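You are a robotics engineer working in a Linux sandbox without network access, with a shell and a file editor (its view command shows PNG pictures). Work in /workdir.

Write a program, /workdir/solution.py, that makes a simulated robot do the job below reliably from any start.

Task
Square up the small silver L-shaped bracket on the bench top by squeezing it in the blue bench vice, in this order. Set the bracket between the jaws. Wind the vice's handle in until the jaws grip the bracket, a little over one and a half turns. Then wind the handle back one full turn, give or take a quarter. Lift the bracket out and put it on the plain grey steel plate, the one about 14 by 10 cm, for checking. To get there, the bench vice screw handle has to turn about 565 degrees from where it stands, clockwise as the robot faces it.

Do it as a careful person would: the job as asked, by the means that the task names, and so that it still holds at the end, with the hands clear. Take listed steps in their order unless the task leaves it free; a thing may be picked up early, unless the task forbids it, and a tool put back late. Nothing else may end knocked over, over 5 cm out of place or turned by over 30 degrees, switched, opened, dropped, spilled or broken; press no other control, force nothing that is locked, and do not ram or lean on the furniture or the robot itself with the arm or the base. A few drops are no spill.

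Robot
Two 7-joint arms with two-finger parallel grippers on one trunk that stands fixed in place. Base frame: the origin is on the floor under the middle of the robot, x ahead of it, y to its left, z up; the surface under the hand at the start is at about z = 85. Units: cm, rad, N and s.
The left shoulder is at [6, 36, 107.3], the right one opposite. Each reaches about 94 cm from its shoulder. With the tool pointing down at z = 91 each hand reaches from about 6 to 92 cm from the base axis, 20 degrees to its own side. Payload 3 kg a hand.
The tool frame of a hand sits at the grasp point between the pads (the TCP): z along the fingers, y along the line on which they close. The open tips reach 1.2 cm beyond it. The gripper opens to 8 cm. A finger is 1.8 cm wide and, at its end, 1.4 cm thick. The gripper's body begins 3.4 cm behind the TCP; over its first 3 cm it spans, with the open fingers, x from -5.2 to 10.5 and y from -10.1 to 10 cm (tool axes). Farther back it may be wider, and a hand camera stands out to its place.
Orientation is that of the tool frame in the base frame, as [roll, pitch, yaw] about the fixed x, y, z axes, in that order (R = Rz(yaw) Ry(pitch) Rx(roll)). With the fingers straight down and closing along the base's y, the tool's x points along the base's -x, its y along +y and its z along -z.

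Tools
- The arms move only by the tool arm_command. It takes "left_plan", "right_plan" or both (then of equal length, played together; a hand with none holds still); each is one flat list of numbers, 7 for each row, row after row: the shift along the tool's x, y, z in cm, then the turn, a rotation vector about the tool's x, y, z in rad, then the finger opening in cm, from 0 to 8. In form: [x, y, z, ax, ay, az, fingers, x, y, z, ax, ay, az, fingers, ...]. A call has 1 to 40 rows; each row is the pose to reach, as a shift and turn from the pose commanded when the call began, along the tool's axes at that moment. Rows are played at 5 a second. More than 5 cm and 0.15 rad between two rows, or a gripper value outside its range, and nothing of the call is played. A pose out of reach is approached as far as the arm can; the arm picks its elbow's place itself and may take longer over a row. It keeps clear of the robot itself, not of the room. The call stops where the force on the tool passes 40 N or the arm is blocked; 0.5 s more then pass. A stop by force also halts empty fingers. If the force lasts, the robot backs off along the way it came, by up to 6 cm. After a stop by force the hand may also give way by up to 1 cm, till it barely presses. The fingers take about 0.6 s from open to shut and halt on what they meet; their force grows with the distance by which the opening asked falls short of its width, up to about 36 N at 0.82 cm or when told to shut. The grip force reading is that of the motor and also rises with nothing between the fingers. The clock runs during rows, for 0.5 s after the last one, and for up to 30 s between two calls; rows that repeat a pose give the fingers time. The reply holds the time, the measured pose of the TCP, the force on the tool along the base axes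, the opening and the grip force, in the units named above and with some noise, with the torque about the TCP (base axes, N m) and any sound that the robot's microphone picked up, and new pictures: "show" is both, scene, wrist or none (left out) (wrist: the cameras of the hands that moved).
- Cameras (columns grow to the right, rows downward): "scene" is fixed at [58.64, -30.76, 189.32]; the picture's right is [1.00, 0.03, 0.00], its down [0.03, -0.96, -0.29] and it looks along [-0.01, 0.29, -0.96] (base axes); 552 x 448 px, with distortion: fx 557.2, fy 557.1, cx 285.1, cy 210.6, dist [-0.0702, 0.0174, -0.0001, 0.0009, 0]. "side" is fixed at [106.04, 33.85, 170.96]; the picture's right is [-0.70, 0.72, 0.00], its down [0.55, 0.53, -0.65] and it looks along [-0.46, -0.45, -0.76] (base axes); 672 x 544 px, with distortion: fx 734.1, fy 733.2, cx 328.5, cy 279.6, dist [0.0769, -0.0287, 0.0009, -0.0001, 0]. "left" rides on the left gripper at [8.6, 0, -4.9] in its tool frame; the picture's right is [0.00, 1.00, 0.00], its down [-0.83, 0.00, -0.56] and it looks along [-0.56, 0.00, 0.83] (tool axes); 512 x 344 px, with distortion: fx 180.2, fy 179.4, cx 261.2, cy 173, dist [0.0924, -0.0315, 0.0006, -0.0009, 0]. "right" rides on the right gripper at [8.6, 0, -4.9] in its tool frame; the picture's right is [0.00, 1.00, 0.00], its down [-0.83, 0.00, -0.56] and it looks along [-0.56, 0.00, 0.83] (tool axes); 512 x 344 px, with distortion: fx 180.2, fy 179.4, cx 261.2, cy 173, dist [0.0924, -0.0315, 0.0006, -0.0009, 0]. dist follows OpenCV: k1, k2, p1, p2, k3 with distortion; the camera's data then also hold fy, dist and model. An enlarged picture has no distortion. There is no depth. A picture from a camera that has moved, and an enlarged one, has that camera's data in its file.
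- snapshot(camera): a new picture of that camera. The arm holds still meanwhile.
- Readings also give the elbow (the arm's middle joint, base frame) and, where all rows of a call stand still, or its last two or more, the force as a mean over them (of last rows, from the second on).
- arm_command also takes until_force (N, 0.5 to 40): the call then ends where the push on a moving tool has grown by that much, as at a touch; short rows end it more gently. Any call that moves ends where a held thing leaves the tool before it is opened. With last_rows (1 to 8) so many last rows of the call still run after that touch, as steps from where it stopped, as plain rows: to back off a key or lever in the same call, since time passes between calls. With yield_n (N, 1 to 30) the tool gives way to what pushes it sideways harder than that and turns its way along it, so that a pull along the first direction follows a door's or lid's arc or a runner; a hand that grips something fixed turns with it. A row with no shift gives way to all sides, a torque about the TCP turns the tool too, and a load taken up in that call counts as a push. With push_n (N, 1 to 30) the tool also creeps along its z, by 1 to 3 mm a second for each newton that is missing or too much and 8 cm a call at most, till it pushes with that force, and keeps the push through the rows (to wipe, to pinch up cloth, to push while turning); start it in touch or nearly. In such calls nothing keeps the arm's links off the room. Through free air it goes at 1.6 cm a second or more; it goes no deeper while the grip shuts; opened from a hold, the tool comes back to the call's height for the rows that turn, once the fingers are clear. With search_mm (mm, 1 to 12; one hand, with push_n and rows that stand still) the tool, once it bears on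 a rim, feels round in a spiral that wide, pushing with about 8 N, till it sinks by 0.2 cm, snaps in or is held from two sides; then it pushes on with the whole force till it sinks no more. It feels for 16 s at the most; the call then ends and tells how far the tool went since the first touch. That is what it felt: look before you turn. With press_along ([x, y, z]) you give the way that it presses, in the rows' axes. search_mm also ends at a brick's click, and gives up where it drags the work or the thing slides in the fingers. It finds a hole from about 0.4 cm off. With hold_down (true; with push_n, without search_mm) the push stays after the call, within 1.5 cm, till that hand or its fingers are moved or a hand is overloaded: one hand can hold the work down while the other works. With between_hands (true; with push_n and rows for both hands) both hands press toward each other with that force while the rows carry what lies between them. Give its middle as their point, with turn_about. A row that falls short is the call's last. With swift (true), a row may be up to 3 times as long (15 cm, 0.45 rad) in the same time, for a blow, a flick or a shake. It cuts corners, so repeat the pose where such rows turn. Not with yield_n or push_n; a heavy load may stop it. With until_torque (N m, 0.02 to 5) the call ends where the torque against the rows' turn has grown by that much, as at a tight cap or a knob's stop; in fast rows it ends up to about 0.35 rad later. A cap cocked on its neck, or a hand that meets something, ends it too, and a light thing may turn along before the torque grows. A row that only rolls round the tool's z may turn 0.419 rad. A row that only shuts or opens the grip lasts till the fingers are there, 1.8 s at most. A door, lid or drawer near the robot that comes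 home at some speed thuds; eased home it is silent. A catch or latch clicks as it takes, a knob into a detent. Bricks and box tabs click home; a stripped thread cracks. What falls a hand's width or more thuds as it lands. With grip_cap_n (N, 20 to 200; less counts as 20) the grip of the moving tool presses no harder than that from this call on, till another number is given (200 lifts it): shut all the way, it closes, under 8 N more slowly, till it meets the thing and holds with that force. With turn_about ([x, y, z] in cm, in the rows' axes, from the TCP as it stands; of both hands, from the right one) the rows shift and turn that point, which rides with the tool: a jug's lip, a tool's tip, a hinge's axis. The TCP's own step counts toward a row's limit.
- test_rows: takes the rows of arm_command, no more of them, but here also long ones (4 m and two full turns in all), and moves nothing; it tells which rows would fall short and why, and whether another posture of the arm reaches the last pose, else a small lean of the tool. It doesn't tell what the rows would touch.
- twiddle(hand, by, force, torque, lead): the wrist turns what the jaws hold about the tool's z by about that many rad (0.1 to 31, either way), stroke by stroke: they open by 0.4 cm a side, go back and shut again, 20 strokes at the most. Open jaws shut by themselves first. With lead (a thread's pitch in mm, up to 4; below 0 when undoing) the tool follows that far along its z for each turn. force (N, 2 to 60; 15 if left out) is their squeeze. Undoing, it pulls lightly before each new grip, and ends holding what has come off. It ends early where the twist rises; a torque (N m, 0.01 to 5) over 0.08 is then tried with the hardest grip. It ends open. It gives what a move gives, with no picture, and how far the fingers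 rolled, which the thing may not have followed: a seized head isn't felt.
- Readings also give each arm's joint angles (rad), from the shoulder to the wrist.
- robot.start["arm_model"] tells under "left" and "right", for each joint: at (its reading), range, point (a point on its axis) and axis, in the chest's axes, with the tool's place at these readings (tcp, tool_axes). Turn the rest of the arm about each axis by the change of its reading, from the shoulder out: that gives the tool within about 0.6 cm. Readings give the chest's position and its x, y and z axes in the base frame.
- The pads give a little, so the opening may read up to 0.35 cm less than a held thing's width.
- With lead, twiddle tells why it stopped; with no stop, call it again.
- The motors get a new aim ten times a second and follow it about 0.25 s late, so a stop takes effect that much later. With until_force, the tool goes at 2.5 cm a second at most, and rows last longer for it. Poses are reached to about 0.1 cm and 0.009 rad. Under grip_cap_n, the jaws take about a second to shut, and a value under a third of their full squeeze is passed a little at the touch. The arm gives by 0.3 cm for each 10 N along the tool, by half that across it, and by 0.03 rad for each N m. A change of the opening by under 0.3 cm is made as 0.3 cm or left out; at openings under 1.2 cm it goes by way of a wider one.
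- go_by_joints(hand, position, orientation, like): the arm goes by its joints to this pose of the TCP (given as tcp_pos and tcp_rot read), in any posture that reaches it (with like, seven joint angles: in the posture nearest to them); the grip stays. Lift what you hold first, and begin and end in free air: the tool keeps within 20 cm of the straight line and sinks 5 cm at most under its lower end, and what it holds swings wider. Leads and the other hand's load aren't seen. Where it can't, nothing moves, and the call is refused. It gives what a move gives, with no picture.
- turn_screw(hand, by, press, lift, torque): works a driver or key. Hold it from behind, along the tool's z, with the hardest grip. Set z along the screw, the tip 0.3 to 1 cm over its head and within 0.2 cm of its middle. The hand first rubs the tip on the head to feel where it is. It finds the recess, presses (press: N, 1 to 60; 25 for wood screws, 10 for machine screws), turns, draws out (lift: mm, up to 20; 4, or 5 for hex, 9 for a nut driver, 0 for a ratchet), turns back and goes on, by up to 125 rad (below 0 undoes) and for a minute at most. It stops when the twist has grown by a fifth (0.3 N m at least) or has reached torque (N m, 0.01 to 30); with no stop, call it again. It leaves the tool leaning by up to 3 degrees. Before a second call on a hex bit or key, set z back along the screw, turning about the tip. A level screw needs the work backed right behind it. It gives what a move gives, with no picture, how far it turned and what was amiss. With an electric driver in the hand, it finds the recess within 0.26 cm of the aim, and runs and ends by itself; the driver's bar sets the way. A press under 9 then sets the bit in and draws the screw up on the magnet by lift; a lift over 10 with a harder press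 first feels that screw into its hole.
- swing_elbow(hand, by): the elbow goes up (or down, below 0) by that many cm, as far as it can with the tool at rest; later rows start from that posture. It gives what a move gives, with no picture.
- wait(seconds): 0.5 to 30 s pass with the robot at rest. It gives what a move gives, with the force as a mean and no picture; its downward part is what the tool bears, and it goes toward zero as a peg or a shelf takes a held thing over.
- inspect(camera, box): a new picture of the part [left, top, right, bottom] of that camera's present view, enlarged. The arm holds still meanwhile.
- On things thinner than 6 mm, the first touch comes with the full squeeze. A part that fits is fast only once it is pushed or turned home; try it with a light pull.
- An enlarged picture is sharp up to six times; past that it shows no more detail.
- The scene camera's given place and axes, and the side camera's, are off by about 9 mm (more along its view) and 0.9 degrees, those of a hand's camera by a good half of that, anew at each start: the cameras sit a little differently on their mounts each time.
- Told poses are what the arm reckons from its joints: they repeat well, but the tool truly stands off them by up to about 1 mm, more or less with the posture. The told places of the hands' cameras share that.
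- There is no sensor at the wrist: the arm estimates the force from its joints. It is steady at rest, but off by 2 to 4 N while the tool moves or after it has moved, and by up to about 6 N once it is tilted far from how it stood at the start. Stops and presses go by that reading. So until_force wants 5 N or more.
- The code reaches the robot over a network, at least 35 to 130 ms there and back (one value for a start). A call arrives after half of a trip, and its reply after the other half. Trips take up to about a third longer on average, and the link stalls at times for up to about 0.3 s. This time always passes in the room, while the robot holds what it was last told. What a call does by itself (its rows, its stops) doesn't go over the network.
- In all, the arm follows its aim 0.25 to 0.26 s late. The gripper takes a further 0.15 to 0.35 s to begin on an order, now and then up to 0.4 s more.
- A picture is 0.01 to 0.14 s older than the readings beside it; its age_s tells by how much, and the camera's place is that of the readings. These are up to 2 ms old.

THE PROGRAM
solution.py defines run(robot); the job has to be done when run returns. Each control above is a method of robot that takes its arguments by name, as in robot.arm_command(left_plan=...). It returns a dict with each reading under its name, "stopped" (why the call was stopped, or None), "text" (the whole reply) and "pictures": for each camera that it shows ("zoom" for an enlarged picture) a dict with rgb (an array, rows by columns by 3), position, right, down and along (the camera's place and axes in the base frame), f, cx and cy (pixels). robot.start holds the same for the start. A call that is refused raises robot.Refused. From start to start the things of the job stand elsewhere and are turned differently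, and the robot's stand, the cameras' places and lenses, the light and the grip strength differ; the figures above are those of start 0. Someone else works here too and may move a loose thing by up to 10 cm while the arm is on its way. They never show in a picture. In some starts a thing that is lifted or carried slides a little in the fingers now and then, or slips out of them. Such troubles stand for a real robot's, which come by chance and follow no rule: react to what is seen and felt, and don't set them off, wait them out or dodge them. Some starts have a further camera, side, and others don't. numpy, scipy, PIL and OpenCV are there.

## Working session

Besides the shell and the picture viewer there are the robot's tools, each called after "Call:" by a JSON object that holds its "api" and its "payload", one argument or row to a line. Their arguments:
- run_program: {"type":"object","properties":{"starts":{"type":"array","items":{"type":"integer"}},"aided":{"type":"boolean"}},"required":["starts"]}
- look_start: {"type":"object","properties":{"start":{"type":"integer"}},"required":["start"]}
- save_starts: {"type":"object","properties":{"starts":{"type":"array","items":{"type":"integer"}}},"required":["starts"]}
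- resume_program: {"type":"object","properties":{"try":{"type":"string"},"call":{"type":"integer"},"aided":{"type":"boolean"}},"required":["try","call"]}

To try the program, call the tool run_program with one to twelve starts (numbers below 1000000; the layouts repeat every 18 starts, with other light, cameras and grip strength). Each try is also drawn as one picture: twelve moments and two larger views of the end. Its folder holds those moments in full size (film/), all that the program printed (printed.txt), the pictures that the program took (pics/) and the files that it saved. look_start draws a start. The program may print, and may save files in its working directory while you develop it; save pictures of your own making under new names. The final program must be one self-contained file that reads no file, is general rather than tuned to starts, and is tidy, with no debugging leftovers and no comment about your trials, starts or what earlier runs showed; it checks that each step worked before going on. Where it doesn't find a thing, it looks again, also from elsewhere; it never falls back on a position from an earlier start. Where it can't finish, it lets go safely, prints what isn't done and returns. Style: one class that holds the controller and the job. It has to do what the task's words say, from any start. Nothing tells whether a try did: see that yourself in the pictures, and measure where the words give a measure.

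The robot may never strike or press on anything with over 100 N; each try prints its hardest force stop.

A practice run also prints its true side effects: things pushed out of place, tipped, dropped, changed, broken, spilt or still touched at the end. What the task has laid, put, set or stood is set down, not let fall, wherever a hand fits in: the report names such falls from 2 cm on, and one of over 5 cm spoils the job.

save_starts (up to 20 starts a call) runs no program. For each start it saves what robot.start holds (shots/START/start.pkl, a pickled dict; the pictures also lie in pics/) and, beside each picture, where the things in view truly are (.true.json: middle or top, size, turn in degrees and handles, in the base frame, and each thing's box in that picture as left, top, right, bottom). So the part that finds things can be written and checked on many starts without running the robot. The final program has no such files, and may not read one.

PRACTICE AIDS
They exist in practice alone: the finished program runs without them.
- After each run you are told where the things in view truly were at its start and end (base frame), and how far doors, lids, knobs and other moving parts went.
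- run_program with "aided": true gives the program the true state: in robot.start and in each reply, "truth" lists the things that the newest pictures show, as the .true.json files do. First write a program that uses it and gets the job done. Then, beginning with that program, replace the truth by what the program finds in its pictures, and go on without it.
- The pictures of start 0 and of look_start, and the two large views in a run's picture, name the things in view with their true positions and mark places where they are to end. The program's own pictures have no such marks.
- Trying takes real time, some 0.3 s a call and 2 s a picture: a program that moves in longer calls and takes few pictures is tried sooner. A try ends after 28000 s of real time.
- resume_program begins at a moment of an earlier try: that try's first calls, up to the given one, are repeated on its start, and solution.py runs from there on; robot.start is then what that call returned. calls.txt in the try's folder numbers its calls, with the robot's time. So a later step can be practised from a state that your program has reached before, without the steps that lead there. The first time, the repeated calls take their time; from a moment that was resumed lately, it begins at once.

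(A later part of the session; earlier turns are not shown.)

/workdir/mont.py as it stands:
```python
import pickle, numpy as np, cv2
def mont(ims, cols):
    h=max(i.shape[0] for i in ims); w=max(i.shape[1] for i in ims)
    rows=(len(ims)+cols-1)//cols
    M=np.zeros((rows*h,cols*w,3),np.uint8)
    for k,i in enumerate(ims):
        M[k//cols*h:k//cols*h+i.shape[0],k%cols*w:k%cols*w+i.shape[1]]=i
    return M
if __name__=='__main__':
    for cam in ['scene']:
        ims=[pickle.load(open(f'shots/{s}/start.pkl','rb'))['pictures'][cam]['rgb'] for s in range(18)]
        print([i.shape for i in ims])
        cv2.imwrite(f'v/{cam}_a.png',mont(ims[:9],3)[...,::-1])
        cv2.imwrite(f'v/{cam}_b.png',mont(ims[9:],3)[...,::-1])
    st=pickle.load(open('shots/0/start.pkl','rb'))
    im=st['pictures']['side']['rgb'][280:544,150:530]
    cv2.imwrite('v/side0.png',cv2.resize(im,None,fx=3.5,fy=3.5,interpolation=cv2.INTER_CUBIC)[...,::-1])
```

View /workdir/v/scene_a.png

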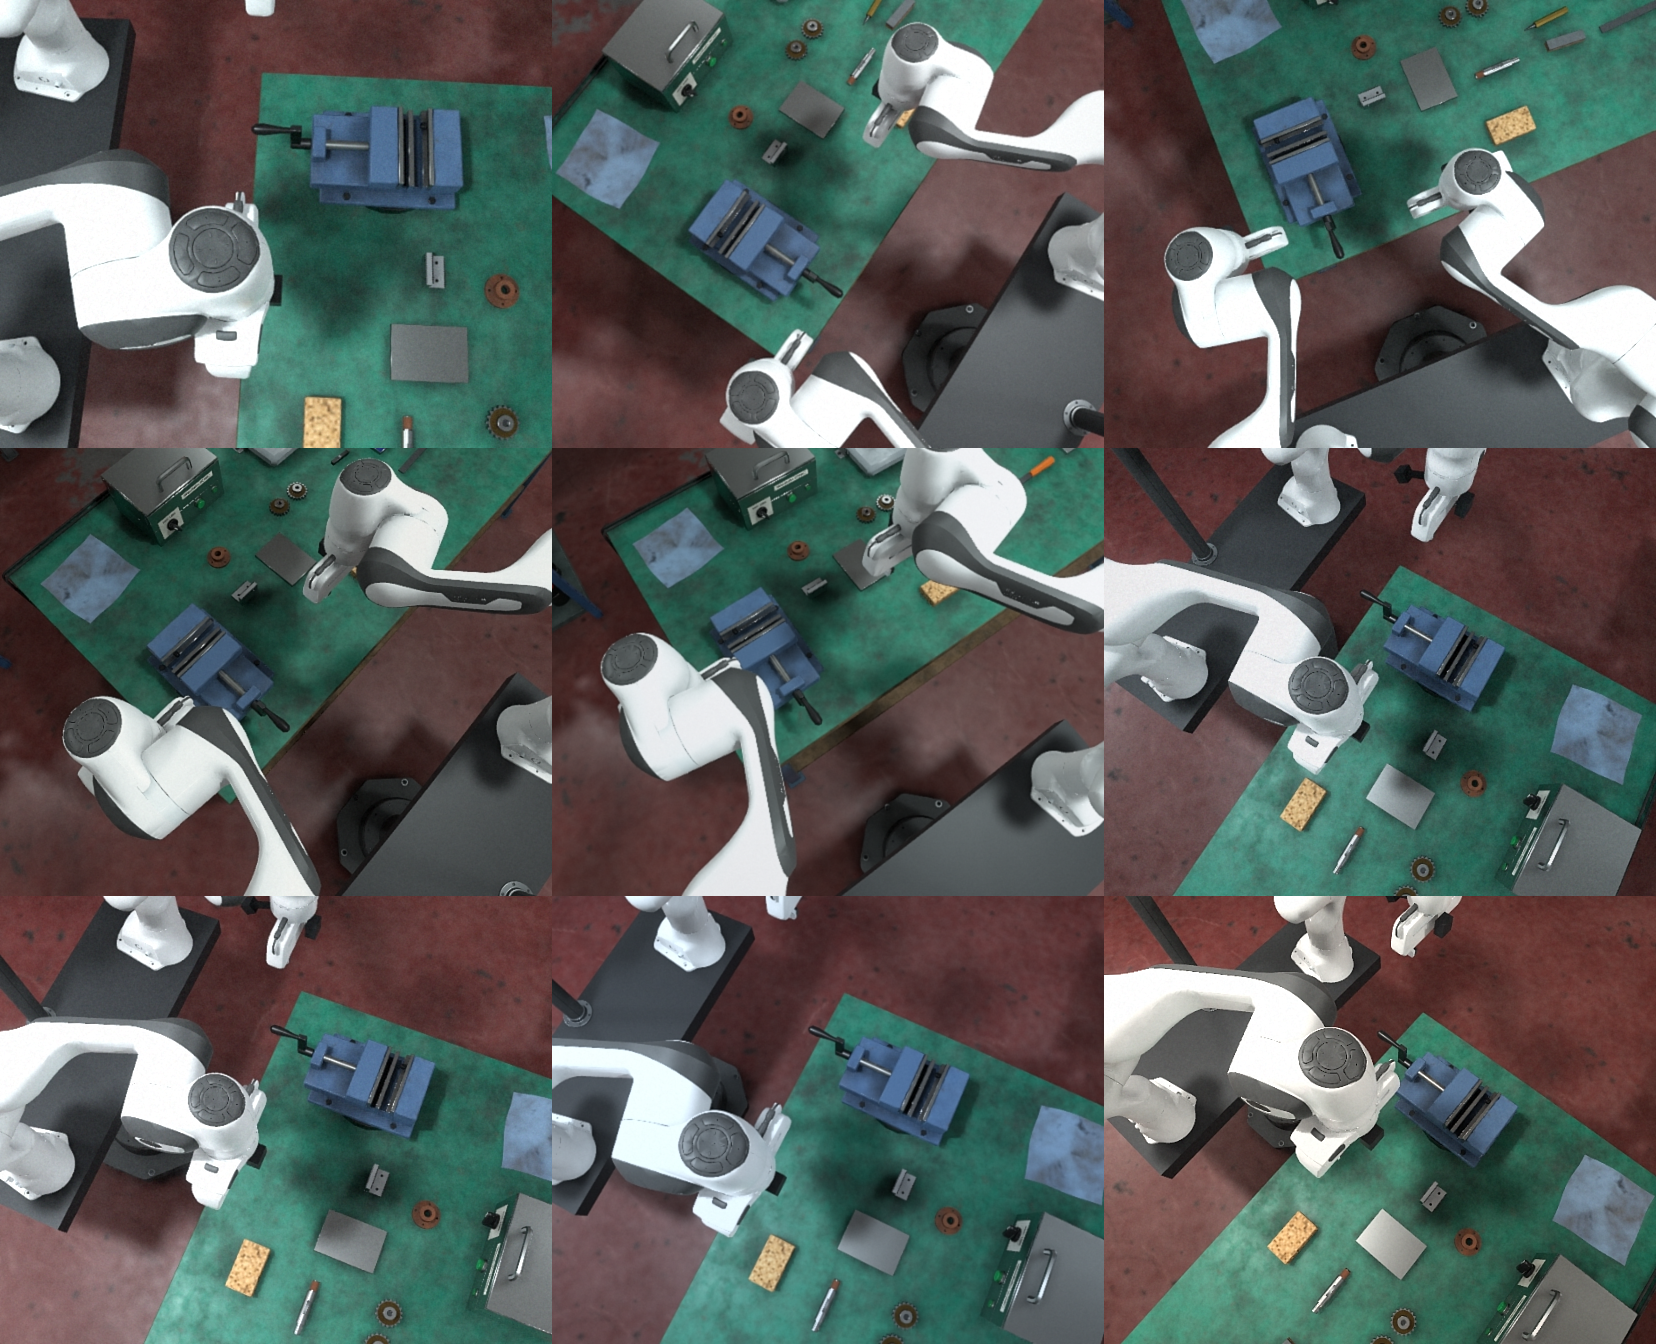

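View /workdir/v/side0.png

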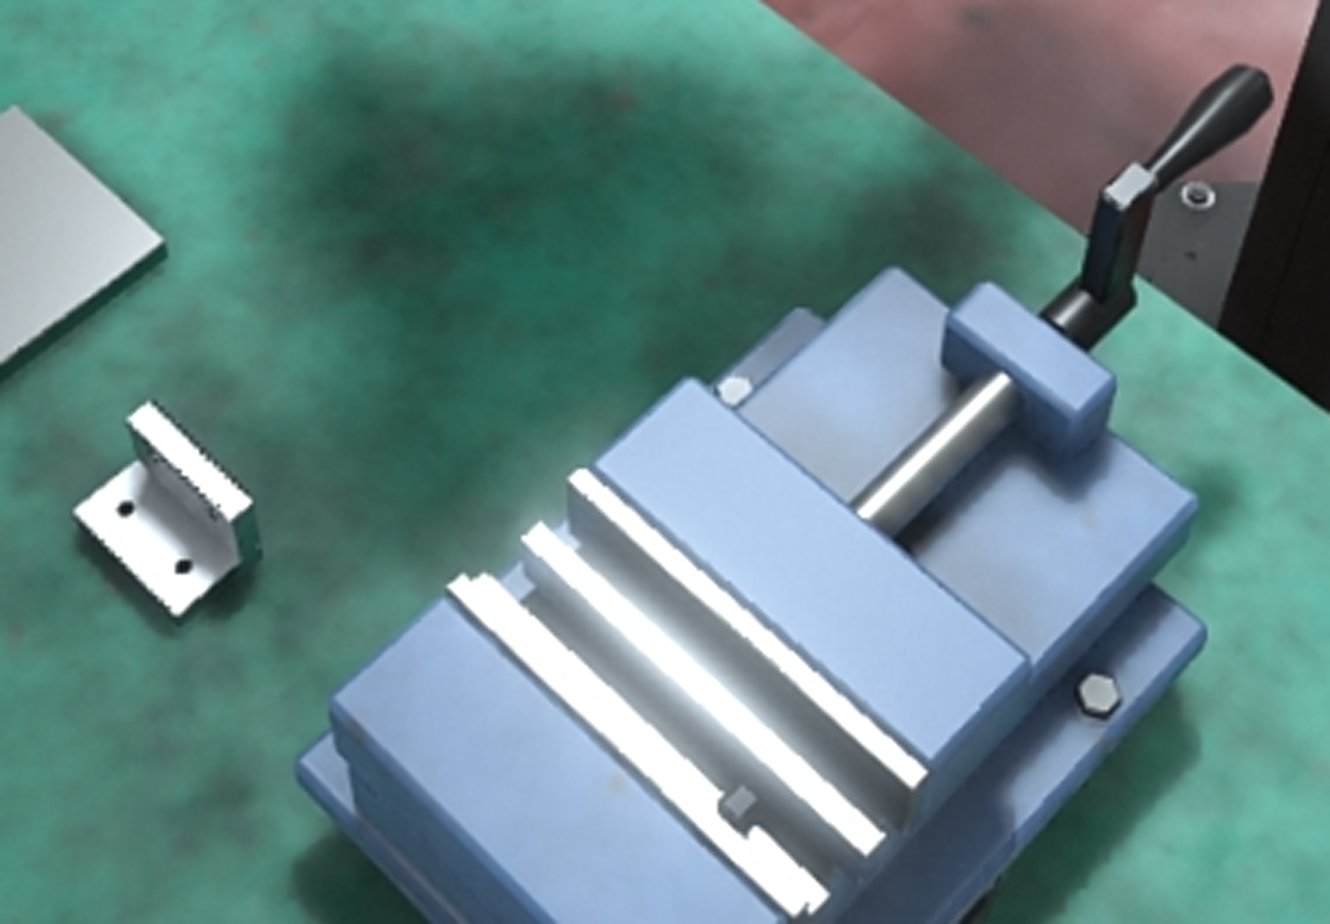

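```bash
cd /workdir; cat > base.py <<'E'
import numpy as np, cv2, pickle
from scipy.spatial.transform import Rotation as Rot
def rpy(r): return Rot.from_euler('xyz', r).as_matrix()
def Rz(a): return Rot.from_rotvec([0,0,a]).as_matrix()
def Ry(a): return Rot.from_rotvec([0,a,0]).as_matrix()
def Rx(a): return Rot.from_rotvec([a,0,0]).as_matrix()
DOWN=np.diag([-1.,1,-1])
class B:
    def __init__(s, robot):
        s.r=robot; s.last=robot.start; s.g={'left':8.,'right':8.}; s.n=0; s.saved={}
    def pose(s,h): return np.array(s.last[h+'_tcp_pos']), rpy(s.last[h+'_tcp_rot'])
    def rows(s,h,poses,step=4.,turn=.13):
        p0,R0=s.pose(h); p,R=p0,R0; out=[]
        for q,Q,g in poses:
            q=np.array(q,float)
            rv=Rot.from_matrix(R.T@Q).as_rotvec()
            n=max(1,int(np.ceil(max(np.linalg.norm(q-p)/step,np.linalg.norm(rv)/turn))))
            for k in range(1,n+1):
                pk=p+(q-p)*k/n; Rk=R@Rot.from_rotvec(rv*k/n).as_matrix()
                out.append(list(R0.T@(pk-p0))+list(Rot.from_matrix(R0.T@Rk).as_rotvec())+[g])
            p,R=q,Q
        return out
    def go(s,h,p,R=None,g=None,step=4.,turn=.13,**kw):
        if R is None: R=s.pose(h)[1]
        if g is None: g=s.g[h]
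        s.g[h]=g
        rows=s.rows(h,[(p,R,g)],step,turn)
        s.last=s.r.arm_command(**{h+'_plan':[float(v) for r in rows for v in r]},**kw)
        s.show(h)
        return s.last
    def show(s,h):
        l=s.last
        print(h,l['time_s'],l[h+'_tcp_pos'],l[h+'_tcp_rot'],'F',l[h+'_ft_force'],'T',l[h+'_wrist_torque'],'gap',l[h+'_finger_gap'],l[h+'_gripper_force'],'q',l[h+'_joint angles'],l['stopped'])
    def keep(s,name,pic):
        s.saved[name]=pic
        pickle.dump(s.saved,open('saved.pkl','wb'))
    def snap(s,cam,name):
        r=s.r.snapshot(camera=cam); s.keep(name,r['pictures'][cam]); return r['pictures'][cam]
    def zoom(s,cam,box,name):
        r=s.r.inspect(camera=cam,box=[int(v) for v in box]); s.keep(name,r['pictures']['zoom']); return r['pictures']['zoom']
E
cat base.py > solution.py; cat >> solution.py <<'E'
def run(robot):
    b=B(robot)
    z=b.zoom('side',[230,280,530,544],'side_vice'); print({k:(v if k!='rgb' else v.shape) for k,v in z.items()})
    z=b.zoom('side',[150,380,250,470],'side_br'); print({k:(v if k!='rgb' else v.shape) for k,v in z.items()})
    z=b.zoom('side',[280,420,420,544],'side_jaw')
    z=b.zoom('side',[420,280,530,400],'side_h')
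    z=b.zoom('scene',[240,90,480,230],'scene_vice'); print({k:(v if k!='rgb' else v.shape) for k,v in z.items()})
    # right hand: camera toward the robot, looking forward
    b.go('right',[80,-11,100],DOWN)
    b.snap('right','r1'); 
    z=b.zoom('right',[180,90,340,250],'r1z'); print({k:(v if k!='rgb' else v.shape) for k,v in z.items()})
    b.go('right',[85,-11,100],Rz(np.pi/2)@DOWN)
    b.snap('right','r2'); b.zoom('right',[180,60,340,220],'r2z')
    b.go('right',[80,-11,112],Rz(np.pi/2)@DOWN)
    b.go('right',[79.7,10,107],Rz(np.pi/2)@DOWN)
    b.snap('right','r3'); b.zoom('right',[180,60,340,220],'r3z')
    b.go('right',[79.7,0,103],Rz(np.pi/2)@DOWN)
    b.snap('right','r4'); b.zoom('right',[180,120,340,280],'r4z')
    b.go('right',[70,0,112],Rz(np.pi/2)@DOWN)
    b.go('right',[56,0,105],Rz(np.pi/2)@DOWN)
    b.snap('right','r5'); b.zoom('right',[160,120,360,320],'r5z')
    b.go('right',[56,-4,97],Rz(np.pi/2)@DOWN)
    b.snap('right','r6'); b.zoom('right',[160,140,360,340],'r6z')
    print(b.last['text'])
E
```

```text
(no output)
```

Call:
{"api": "run_program", "payload": {
  "starts": [0],
  "aided": true
}}

```text
start 0: the program ran to its end; ended at 13 s after 25 calls; force stops 0; side effects: none; picture: runs/002_start0/film.png
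truly, at the start (base frame, cm): rough bracket middle [85.0, -11.0, 87.0], turned 90.0 degrees; bench vice top [79.7, 10.0, 95.3], turned -90.0 degrees; bench vice screw handle middle [56.9, 10.0, 97.3], turned to -0.0 degrees (shut 0.0, open 360.0); bright steel plate middle [84.0, -26.0, 85.6], turned -180.0 degrees; bench vice jaw middle [74.4, 10.0, 94.7], slid to -0.0 (shut 1.1, open -5.0); sanding block middle [65.0, -40.0, 86.5], turned 90.0 degrees
truly, at the end (base frame, cm): rough bracket middle [85.0, -11.0, 87.0], turned 90.0 degrees; bench vice top [79.7, 10.0, 95.3], turned -90.0 degrees; bench vice screw handle middle [56.9, 10.0, 97.3], turned to -0.0 degrees (shut 0.0, open 360.0); bright steel plate middle [84.0, -26.0, 85.6], turned -180.0 degrees; bench vice jaw middle [74.4, 10.0, 94.7], slid to -0.0 (shut 1.1, open -5.0); sanding block middle [65.0, -40.0, 86.5], turned 90.0 degrees; rusty flange middle [98.0, -14.0, 86.2], turned 90.0 degrees
truly, parts that move: bench vice screw handle turns from 0 (shut) to 360 (open) degrees: -0 at the start, -0 to -0 on the way, -0 at the end; bench vice jaw slides from 11 (shut) to -50 (open) mm: -0 at the start, -0 to -0 on the way, -0 at the end; ultrasonic bath timer dial turns from 0 (shut) to 60 (open) degrees: 0 at the start, 0 to 0 on the way, 0 at the end; ultrasonic bath start button slides from 0 (shut) to 4 (open) mm: -0 at the start, -0 to -0 on the way, -0 at the end; ultrasonic bath lid turns from 0 (shut) to 105 (open) degrees: -0 at the start, -0 to -0 on the way, -0 at the end
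008 ,  0.2868, -0.958 ]), 'f': 1269.9, 'cx': 103.1, 'cy': 341.2, 'age_s': 0.049, 'rgb': (449, 552, 3)}
right 3.4 [79.95, -10.99, 100.06] [3.142, 0.0, 3.141] F [-0.7, 0.3, 1.0] T [-0.19, -0.1, 0.05] gap 7.99 0.1 q [0.26, 0.913, 0.134, 0.86, -0.108, 1.375, 0.363] None
{'position': array([ 71.31, -10.97, 104.87]), 'right': array([-9.0e-04,  1.0e+00, -1.2e-03]), 'down': array([0.8275, 0.0014, 0.5615]), 'along': array([ 5.615e-01, -5.000e-04, -8.275e-01]), 'f': 393.8, 'cx': 258.2, 'cy': 179.2, 'age_s': 0.038, 'rgb': (346, 512, 3)}
right 5.1 [81.53, -11.07, 99.98] [3.14, 0.002, -2.595] F [0.3, -0.9, 1.2] T [-0.02, -0.01, 0.06] gap 7.99 0.1 q [0.272, 1.133, 0.162, 0.466, -0.145, 1.548, -0.201] None
right 6.2 [81.04, -11.17, 102.19] [3.14, 0.002, -2.403] F [-0.6, -0.9, 1.0] T [0.07, -0.05, 0.07] gap 7.99 0.0 q [0.283, 1.131, 0.152, 0.408, -0.136, 1.604, -0.396] None
right 7.1 [80.82, -10.66, 102.32] [3.14, 0.0, -2.388] F [-0.4, -1.6, 0.2] T [0.01, -0.13, 0.02] gap 7.99 0.0 q [0.283, 1.096, 0.154, 0.469, -0.134, 1.58, -0.401] None
right 8.7 [80.59, -9.94, 102.18] [3.14, 0.0, -2.332] F [0.6, -0.6, 0.3] T [-0.09, -0.05, 0.06] gap 7.99 0.0 q [0.29, 1.093, 0.159, 0.482, -0.14, 1.573, -0.447] None
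right 10.6 [69.91, -0.03, 111.98] [-3.14, -0.005, -1.566] F [0.6, -0.3, 0.5] T [-0.04, 0.01, 0.12] gap 7.99 0.1 q [0.307, 0.67, 0.353, 0.998, -0.223, 1.506, -0.972] None
right 12.0 [56.01, 0.03, 105.02] [-3.138, 0.004, -1.569] F [1.4, -0.9, 1.7] T [0.05, 0.05, 0.06] gap 7.99 0.1 q [0.232, 0.239, 0.424, 1.838, -0.11, 1.084, -0.874] None
right 13.3 [56.03, -3.99, 97.02] [-3.14, 0.004, -1.567] F [0.2, -0.7, 1.3] T [-0.09, 0.0, -0.03] gap 7.99 0.1 q [0.194, 0.267, 0.393, 2.016, -0.129, 0.878, -0.92] None
time_s: 13.3
left_tcp_pos: [52.53, 24.53, 122.01]
left_tcp_rot: [-3.141, 0.0, 3.141]
left_ft_force: [-0.3, -1.9, 0.4]
left_wrist_torque: [0.28, 0.22, -0.2]
left_finger_gap: 7.99
left_gripper_force: 0.1
left_joint angles: [0.141, -0.257, 0.087, 1.969, 0.023, 1.429, 0.223]
left_elbow: [5.81, 35.31, 139.99]
right_tcp_pos: [56.03, -3.99, 97.02]
right_tcp_rot: [-3.14, 0.004, -1.567]
right_ft_force: [0.2, -0.7, 1.3]
right_wrist_torque: [-0.09, 0.0, -0.03]
right_finger_gap: 7.99
right_gripper_force: 0.1
right_joint angles: [0.194, 0.267, 0.393, 2.016, -0.129, 0.878, -0.92]
right_elbow: [20.81, -29.89, 135.8]
right joints allow a turn about the tool's z of: [3.142, -3.142]
chest position: [-0.03, -0.01, 107.32]
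chest axes: [[1.0, 0.0, 0.0002], [0.0, 1.0, -0.0001], [-0.0002, 0.0001, 1.0]]
```

```bash
cd /workdir; ls runs/002_start0 runs/002_start0/pics; cat runs/002_start0/calls.txt | cut -c1-200 | head -30; cat > vw.py <<'E'
import pickle,sys,cv2,numpy as np
from mont import mont
d=pickle.load(open(sys.argv[1],'rb'))
names=sys.argv[4:] or list(d)
ims=[]
for n in names:
    im=np.ascontiguousarray(d[n]['rgb']).copy(); cv2.putText(im,n,(4,14),0,.5,(255,255,0),1); ims.append(im)
cv2.imwrite(sys.argv[2],mont(ims,int(sys.argv[3]))[...,::-1])
E
python3 vw.py runs/002_start0/saved.pkl v/a.png 2 side_vice side_br side_jaw side_h; python3 vw.py runs/002_start0/saved.pkl v/b.png 3 r1 r1z r2z r5 r5z r6z
```

```text
runs/002_start0:
calls.txt
film
film.png
pics
printed.txt
saved.pkl
solution.py

runs/002_start0/pics:
000_left.json
000_left.png
000_right.json
000_right.png
000_scene.json
000_scene.png
000_side.json
000_side.png
001_zoom.json
001_zoom.png
002_zoom.json
002_zoom.png
003_zoom.json
003_zoom.png
004_zoom.json
004_zoom.png
005_zoom.json
005_zoom.png
007_right.json
007_right.png
008_zoom.json
008_zoom.png
011_right.json
011_right.png
012_zoom.json
012_zoom.png
015_right.json
015_right.png
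016_zoom.json
016_zoom.png
018_right.json
018_right.png
019_zoom.json
019_zoom.png
023_right.json
023_right.png
024_zoom.json
024_zoom.png
026_right.json
026_right.png
027_zoom.json
027_zoom.png
1 0.1 s inspect
2 0.1 s inspect
3 0.2 s inspect
4 0.3 s inspect
5 0.3 s inspect
6 3.4 s arm_command
7 3.5 s snapshot
8 3.5 s inspect
9 5.1 s arm_command
10 5.2 s snapshot
11 5.2 s inspect
12 6.2 s arm_command
13 7.1 s arm_command
14 7.1 s snapshot
15 7.2 s inspect
16 8.7 s arm_command
17 8.8 s snapshot
18 8.8 s inspect
19 10.6 s arm_command
20 12.0 s arm_command
21 12.0 s snapshot
22 12.1 s inspect
23 13.3 s arm_command
24 13.3 s snapshot
25 13.4 s inspect
```

View /workdir/v/a.png

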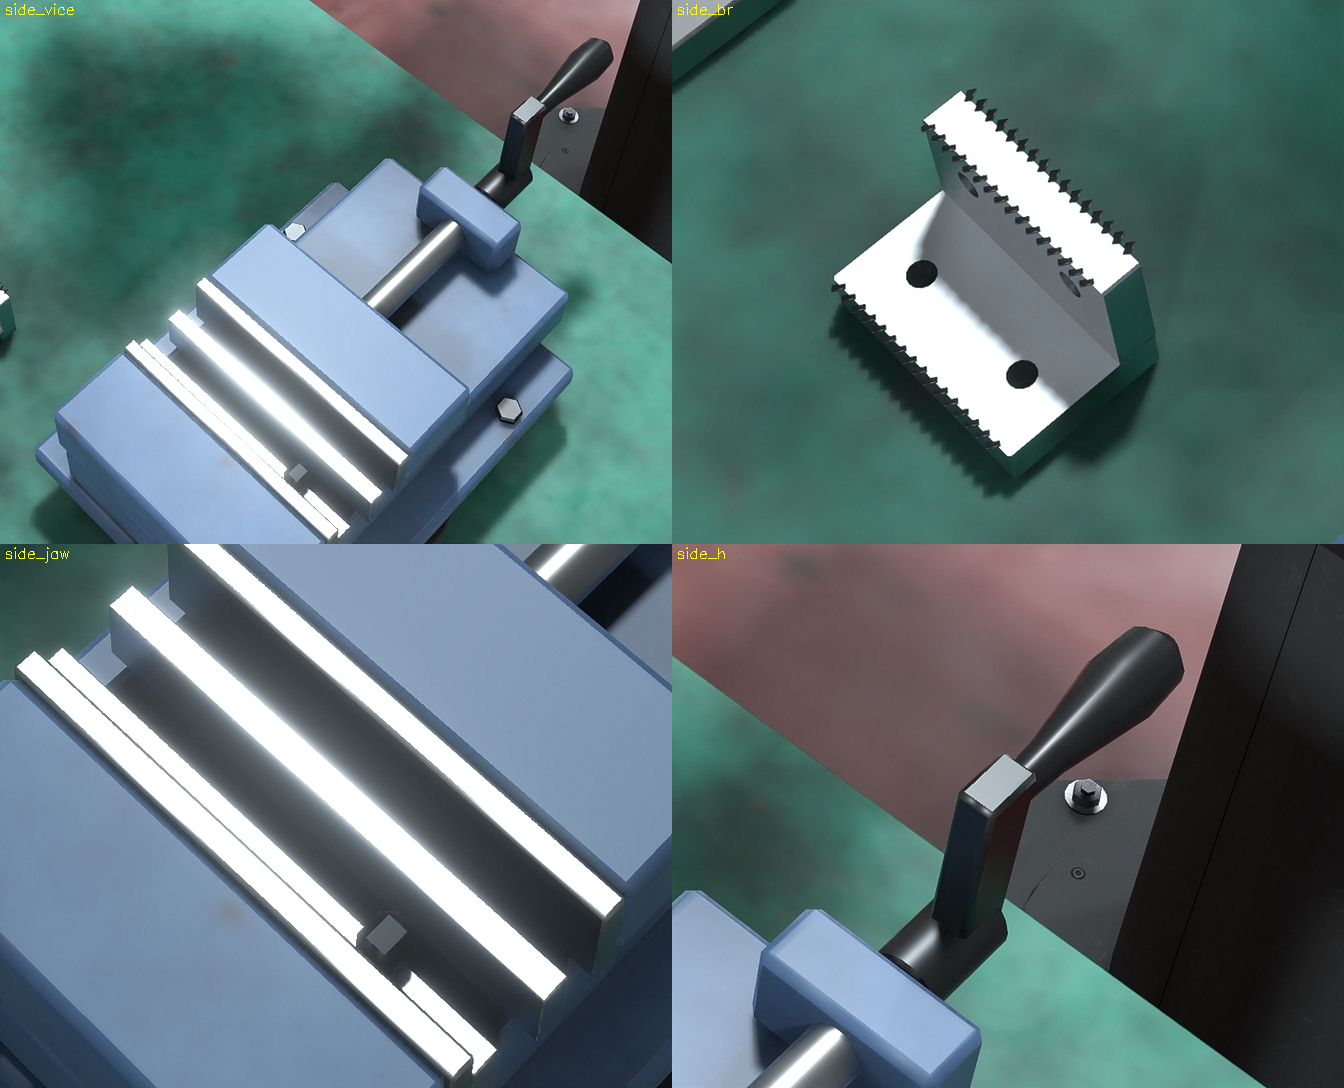

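View /workdir/v/b.png

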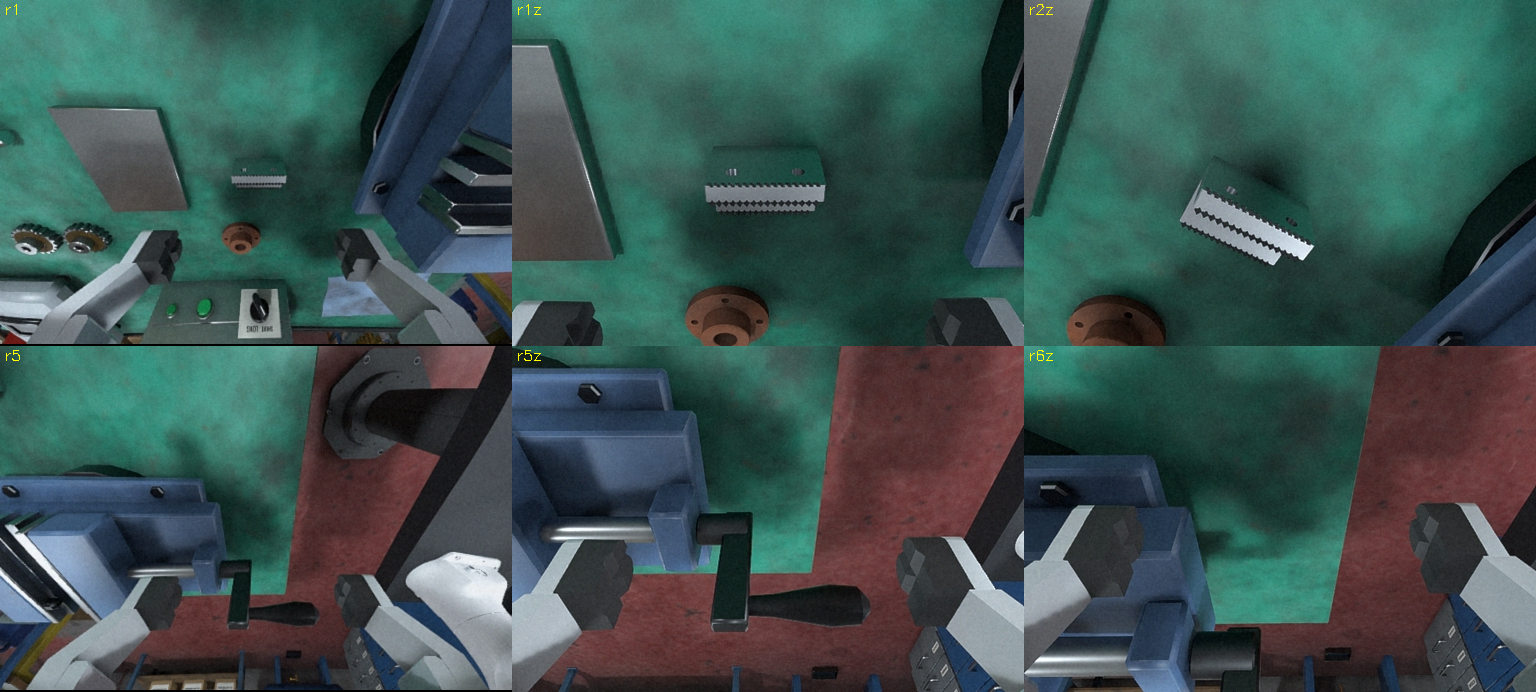

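```bash
cd /workdir; cat >> base.py <<'E'
FAR=np.diag([1.,-1,-1])
def lean(pitch,yaw=0.): return Rz(np.radians(yaw))@Ry(-np.radians(pitch))@FAR
E
cat base.py > solution.py; cat >> solution.py <<'E'
def run(robot):
    b=B(robot)
    def views(h,name,boxes):
        b.snap(h,name); b.saved[name]['tool']=b.pose(h); b.saved[name]['gap']=b.last[h+'_finger_gap']
        for k,bx in enumerate(boxes):
            b.zoom(h,bx,name+'z%d'%k); b.saved[name+'z%d'%k]['tool']=b.pose(h);b.saved[name+'z%d'%k]['gap']=b.last[h+'_finger_gap']
        pickle.dump(b.saved,open('saved.pkl','wb'))
    b.go('right',[60,-28,112],Rz(1.6)@DOWN)
    b.go('right',[65,-28,105],lean(20))
    b.go('left',[60,28,115],Rz(-1.6)@DOWN)
    b.go('left',[66,14,115],lean(30))
    b.go('left',[68,10,112],lean(30)); views('left','l1',[[128,60,384,232]])
    b.go('left',[75,10,106],lean(30)); views('left','l2',[[128,60,384,232],[176,110,336,217]])
    b.go('left',[76,10,106],lean(30,-30)); views('left','l3',[[128,60,384,232]])
    b.go('left',[76,10,106],lean(10)); views('left','l4',[[128,20,384,192]])
    b.go('left',[72,10,108],lean(0,90)); views('left','l5',[[100,20,412,230]])
    b.go('left',[72,22,104],lean(0,90)); views('left','l6',[[100,20,412,230]])
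    b.go('left',[72,20,110],lean(0,90));
    b.go('left',[56,10,110],lean(0,90)); views('left','l7',[[128,60,384,232]])
    b.go('left',[54,10,110],lean(30)); views('left','l8',[[128,60,384,232]])
    b.go('left',[60,30,115],lean(0))
    b.go('right',[68,-15,94],lean(10)); views('right','f8',[[100,210,228,296],[294,210,422,296],[0,172,256,344],[256,172,512,344]])
    b.go('right',[68,-15,94],lean(10),g=4); views('right','f4',[[160,190,360,324]])
    b.go('right',[68,-15,94],lean(10),g=0); views('right','f0',[[160,190,360,324]])
    b.zoom('side',[100,130,400,400],'hand')
    b.go('right',[80,-11,97],lean(30),g=8); views('right','b1',[[176,110,336,217]])
    b.go('right',[83.5-2,-11,88+3.5],lean(30),g=8); views('right','b2',[[176,150,336,257]])
    b.zoom('side',[80,250,380,500],'hand2')
    b.zoom('scene',[300,150,520,400],'hand3')
    print(b.last['text'])
E
```

```text
(no output)
```

Call:
{"api": "run_program", "payload": {
  "starts": [0],
  "aided": true
}}

```text
start 0: the program ran to its end; ended at 39 s after 52 calls; force stops 0; side effects: none; picture: runs/003_start0/film.png
truly, at the start (base frame, cm): rough bracket middle [85.0, -11.0, 87.0], turned 90.0 degrees; bench vice top [79.7, 10.0, 95.3], turned -90.0 degrees; bench vice screw handle middle [56.9, 10.0, 97.3], turned to -0.0 degrees (shut 0.0, open 360.0); bright steel plate middle [84.0, -26.0, 85.6], turned -180.0 degrees; bench vice jaw middle [74.4, 10.0, 94.7], slid to -0.0 (shut 1.1, open -5.0); sanding block middle [65.0, -40.0, 86.5], turned 90.0 degrees
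truly, at the end (base frame, cm): rough bracket middle [85.0, -11.0, 87.0], turned 90.0 degrees; bench vice top [79.7, 10.0, 95.3], turned -90.0 degrees; bench vice screw handle middle [56.9, 10.0, 97.3], turned to -0.0 degrees (shut 0.0, open 360.0); bright steel plate middle [84.0, -26.0, 85.6], turned -180.0 degrees; rusty flange middle [98.0, -14.0, 86.2], turned 90.0 degrees; bench vice jaw middle [74.4, 10.0, 94.7], slid to -0.0 (shut 1.1, open -5.0); ultrasonic bath timer dial middle [111.1, -11.0, 90.5], turned to 0.0 degrees (shut 0.0, open 60.0); oily gear middle [97.0, -37.5, 86.2], turned 99.0 degrees; rusty shaft middle [80.0, -43.0, 86.1], turned 90.0 degrees; sanding block middle [65.0, -40.0, 86.5], turned 90.0 degrees; oily gear middle [97.0, -45.0, 86.2], turned 90.0 degrees
truly, parts that move: bench vice screw handle turns from 0 (shut) to 360 (open) degrees: -0 at the start, -0 to -0 on the way, -0 at the end; bench vice jaw slides from 11 (shut) to -50 (open) mm: -0 at the start, -0 to -0 on the way, -0 at the end; ultrasonic bath timer dial turns from 0 (shut) to 60 (open) degrees: 0 at the start, 0 to 0 on the way, 0 at the end; ultrasonic bath start button slides from 0 (shut) to 4 (open) mm: -0 at the start, -0 to -0 on the way, -0 at the end
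11, -1.208] None
left 23.0 [71.95, 22.0, 104.02] [3.139, 0.0, 1.572] F [0.2, -2.5, -0.4] T [0.34, 0.3, 0.04] gap 7.99 0.0 q [0.264, 0.41, -0.066, 1.585, 0.028, 1.145, -1.377] None
left 24.1 [72.01, 20.05, 109.96] [3.14, -0.003, 1.575] F [1.6, -0.1, -1.4] T [-0.1, 0.64, -0.01] gap 7.99 0.2 q [0.281, 0.4, -0.052, 1.449, 0.017, 1.292, -1.34] None
left 25.7 [55.89, 10.06, 110.04] [3.14, -0.003, 1.566] F [-0.8, 0.3, 0.1] T [0.09, 0.12, -0.02] gap 7.99 0.1 q [0.424, 0.023, 0.058, 1.963, -0.005, 1.155, -1.093] None
left 29.0 [54.06, 9.98, 110.07] [3.135, -0.522, 0.0] F [0.8, -2.9, -0.3] T [0.31, 0.22, 0.1] gap 7.99 0.1 q [0.48, -0.204, 0.045, 2.372, -0.461, 0.559, -2.276] None
left 31.2 [59.95, 30.03, 114.91] [3.14, -0.002, 0.002] F [-0.7, -1.3, 0.9] T [0.12, 0.24, 0.01] gap 7.99 0.0 q [0.403, -0.063, -0.286, 1.939, -0.016, 1.262, -3.018] None
right 32.7 [67.98, -14.92, 94.14] [3.14, -0.175, 0.004] F [-1.3, -0.3, 0.9] T [-0.06, -0.05, 0.05] gap 7.99 0.0 q [0.29, 0.394, 0.049, 1.927, -0.127, 0.658, -2.716] None
right 34.5 [67.97, -15.07, 93.97] [3.141, -0.175, 0.004] F [-1.1, 0.1, -0.2] T [-0.13, -0.1, 0.04] gap 4.01 0.0 q [0.286, 0.394, 0.051, 1.932, -0.126, 0.653, -2.721] None
right 35.9 [68.06, -14.97, 93.95] [-3.141, -0.176, -0.005] F [-1.5, 0.0, -0.1] T [-0.12, -0.11, 0.08] gap 0.0 28.1 q [0.29, 0.398, 0.049, 1.927, -0.126, 0.654, -2.709] None
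right 37.5 [80.0, -11.04, 97.02] [-3.138, -0.515, -0.004] F [-1.3, 1.3, 0.6] T [-0.4, 0.02, 0.0] gap 7.97 0.1 q [0.401, 0.63, -0.082, 1.592, -0.278, 0.449, -2.571] None
right 38.5 [81.56, -10.99, 91.52] [-3.136, -0.527, -0.003] F [-1.7, 0.4, 1.0] T [-0.25, -0.03, 0.05] gap 7.97 0.0 q [0.393, 0.759, -0.089, 1.525, -0.298, 0.372, -2.543] None
time_s: 38.5
left_tcp_pos: [59.89, 29.97, 115.0]
left_tcp_rot: [3.142, -0.003, 0.002]
left_ft_force: [-0.7, -1.8, 0.4]
left_wrist_torque: [0.27, 0.21, 0.02]
left_finger_gap: 7.99
left_gripper_force: 0.1
left_joint angles: [0.405, -0.065, -0.284, 1.937, -0.019, 1.262, -3.016]
left_elbow: [12.29, 35.81, 139.28]
right_tcp_pos: [81.56, -10.99, 91.52]
right_tcp_rot: [-3.136, -0.527, -0.003]
right_ft_force: [-1.7, 0.4, 1.0]
right_wrist_torque: [-0.25, -0.03, 0.05]
right_finger_gap: 7.97
right_gripper_force: 0.0
right_joint angles: [0.393, 0.759, -0.089, 1.525, -0.298, 0.372, -2.543]
right_elbow: [31.9, -26.1, 124.59]
right joints allow a turn about the tool's z of: [5.411, -1.396]
chest position: [-0.03, -0.02, 107.32]
chest axes: [[1.0, 0.0, 0.0002], [0.0, 1.0, 0.0], [-0.0002, 0.0, 1.0]]
```

```bash
cd /workdir; python3 vw.py runs/003_start0/saved.pkl v/a.png 3 l1 l1z0 l2 l2z0 l2z1 l3z0 l4z0 l5z0 l6z0 l7 l7z0 l8z0; python3 vw.py runs/003_start0/saved.pkl v/b.png 3 f8 f8z0 f8z1 f4z0 f0z0 f8z2 b1 b1z0 b2z0;  python3 vw.py runs/003_start0/saved.pkl v/c.png 2 hand hand2
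```

```text
(no output)
```

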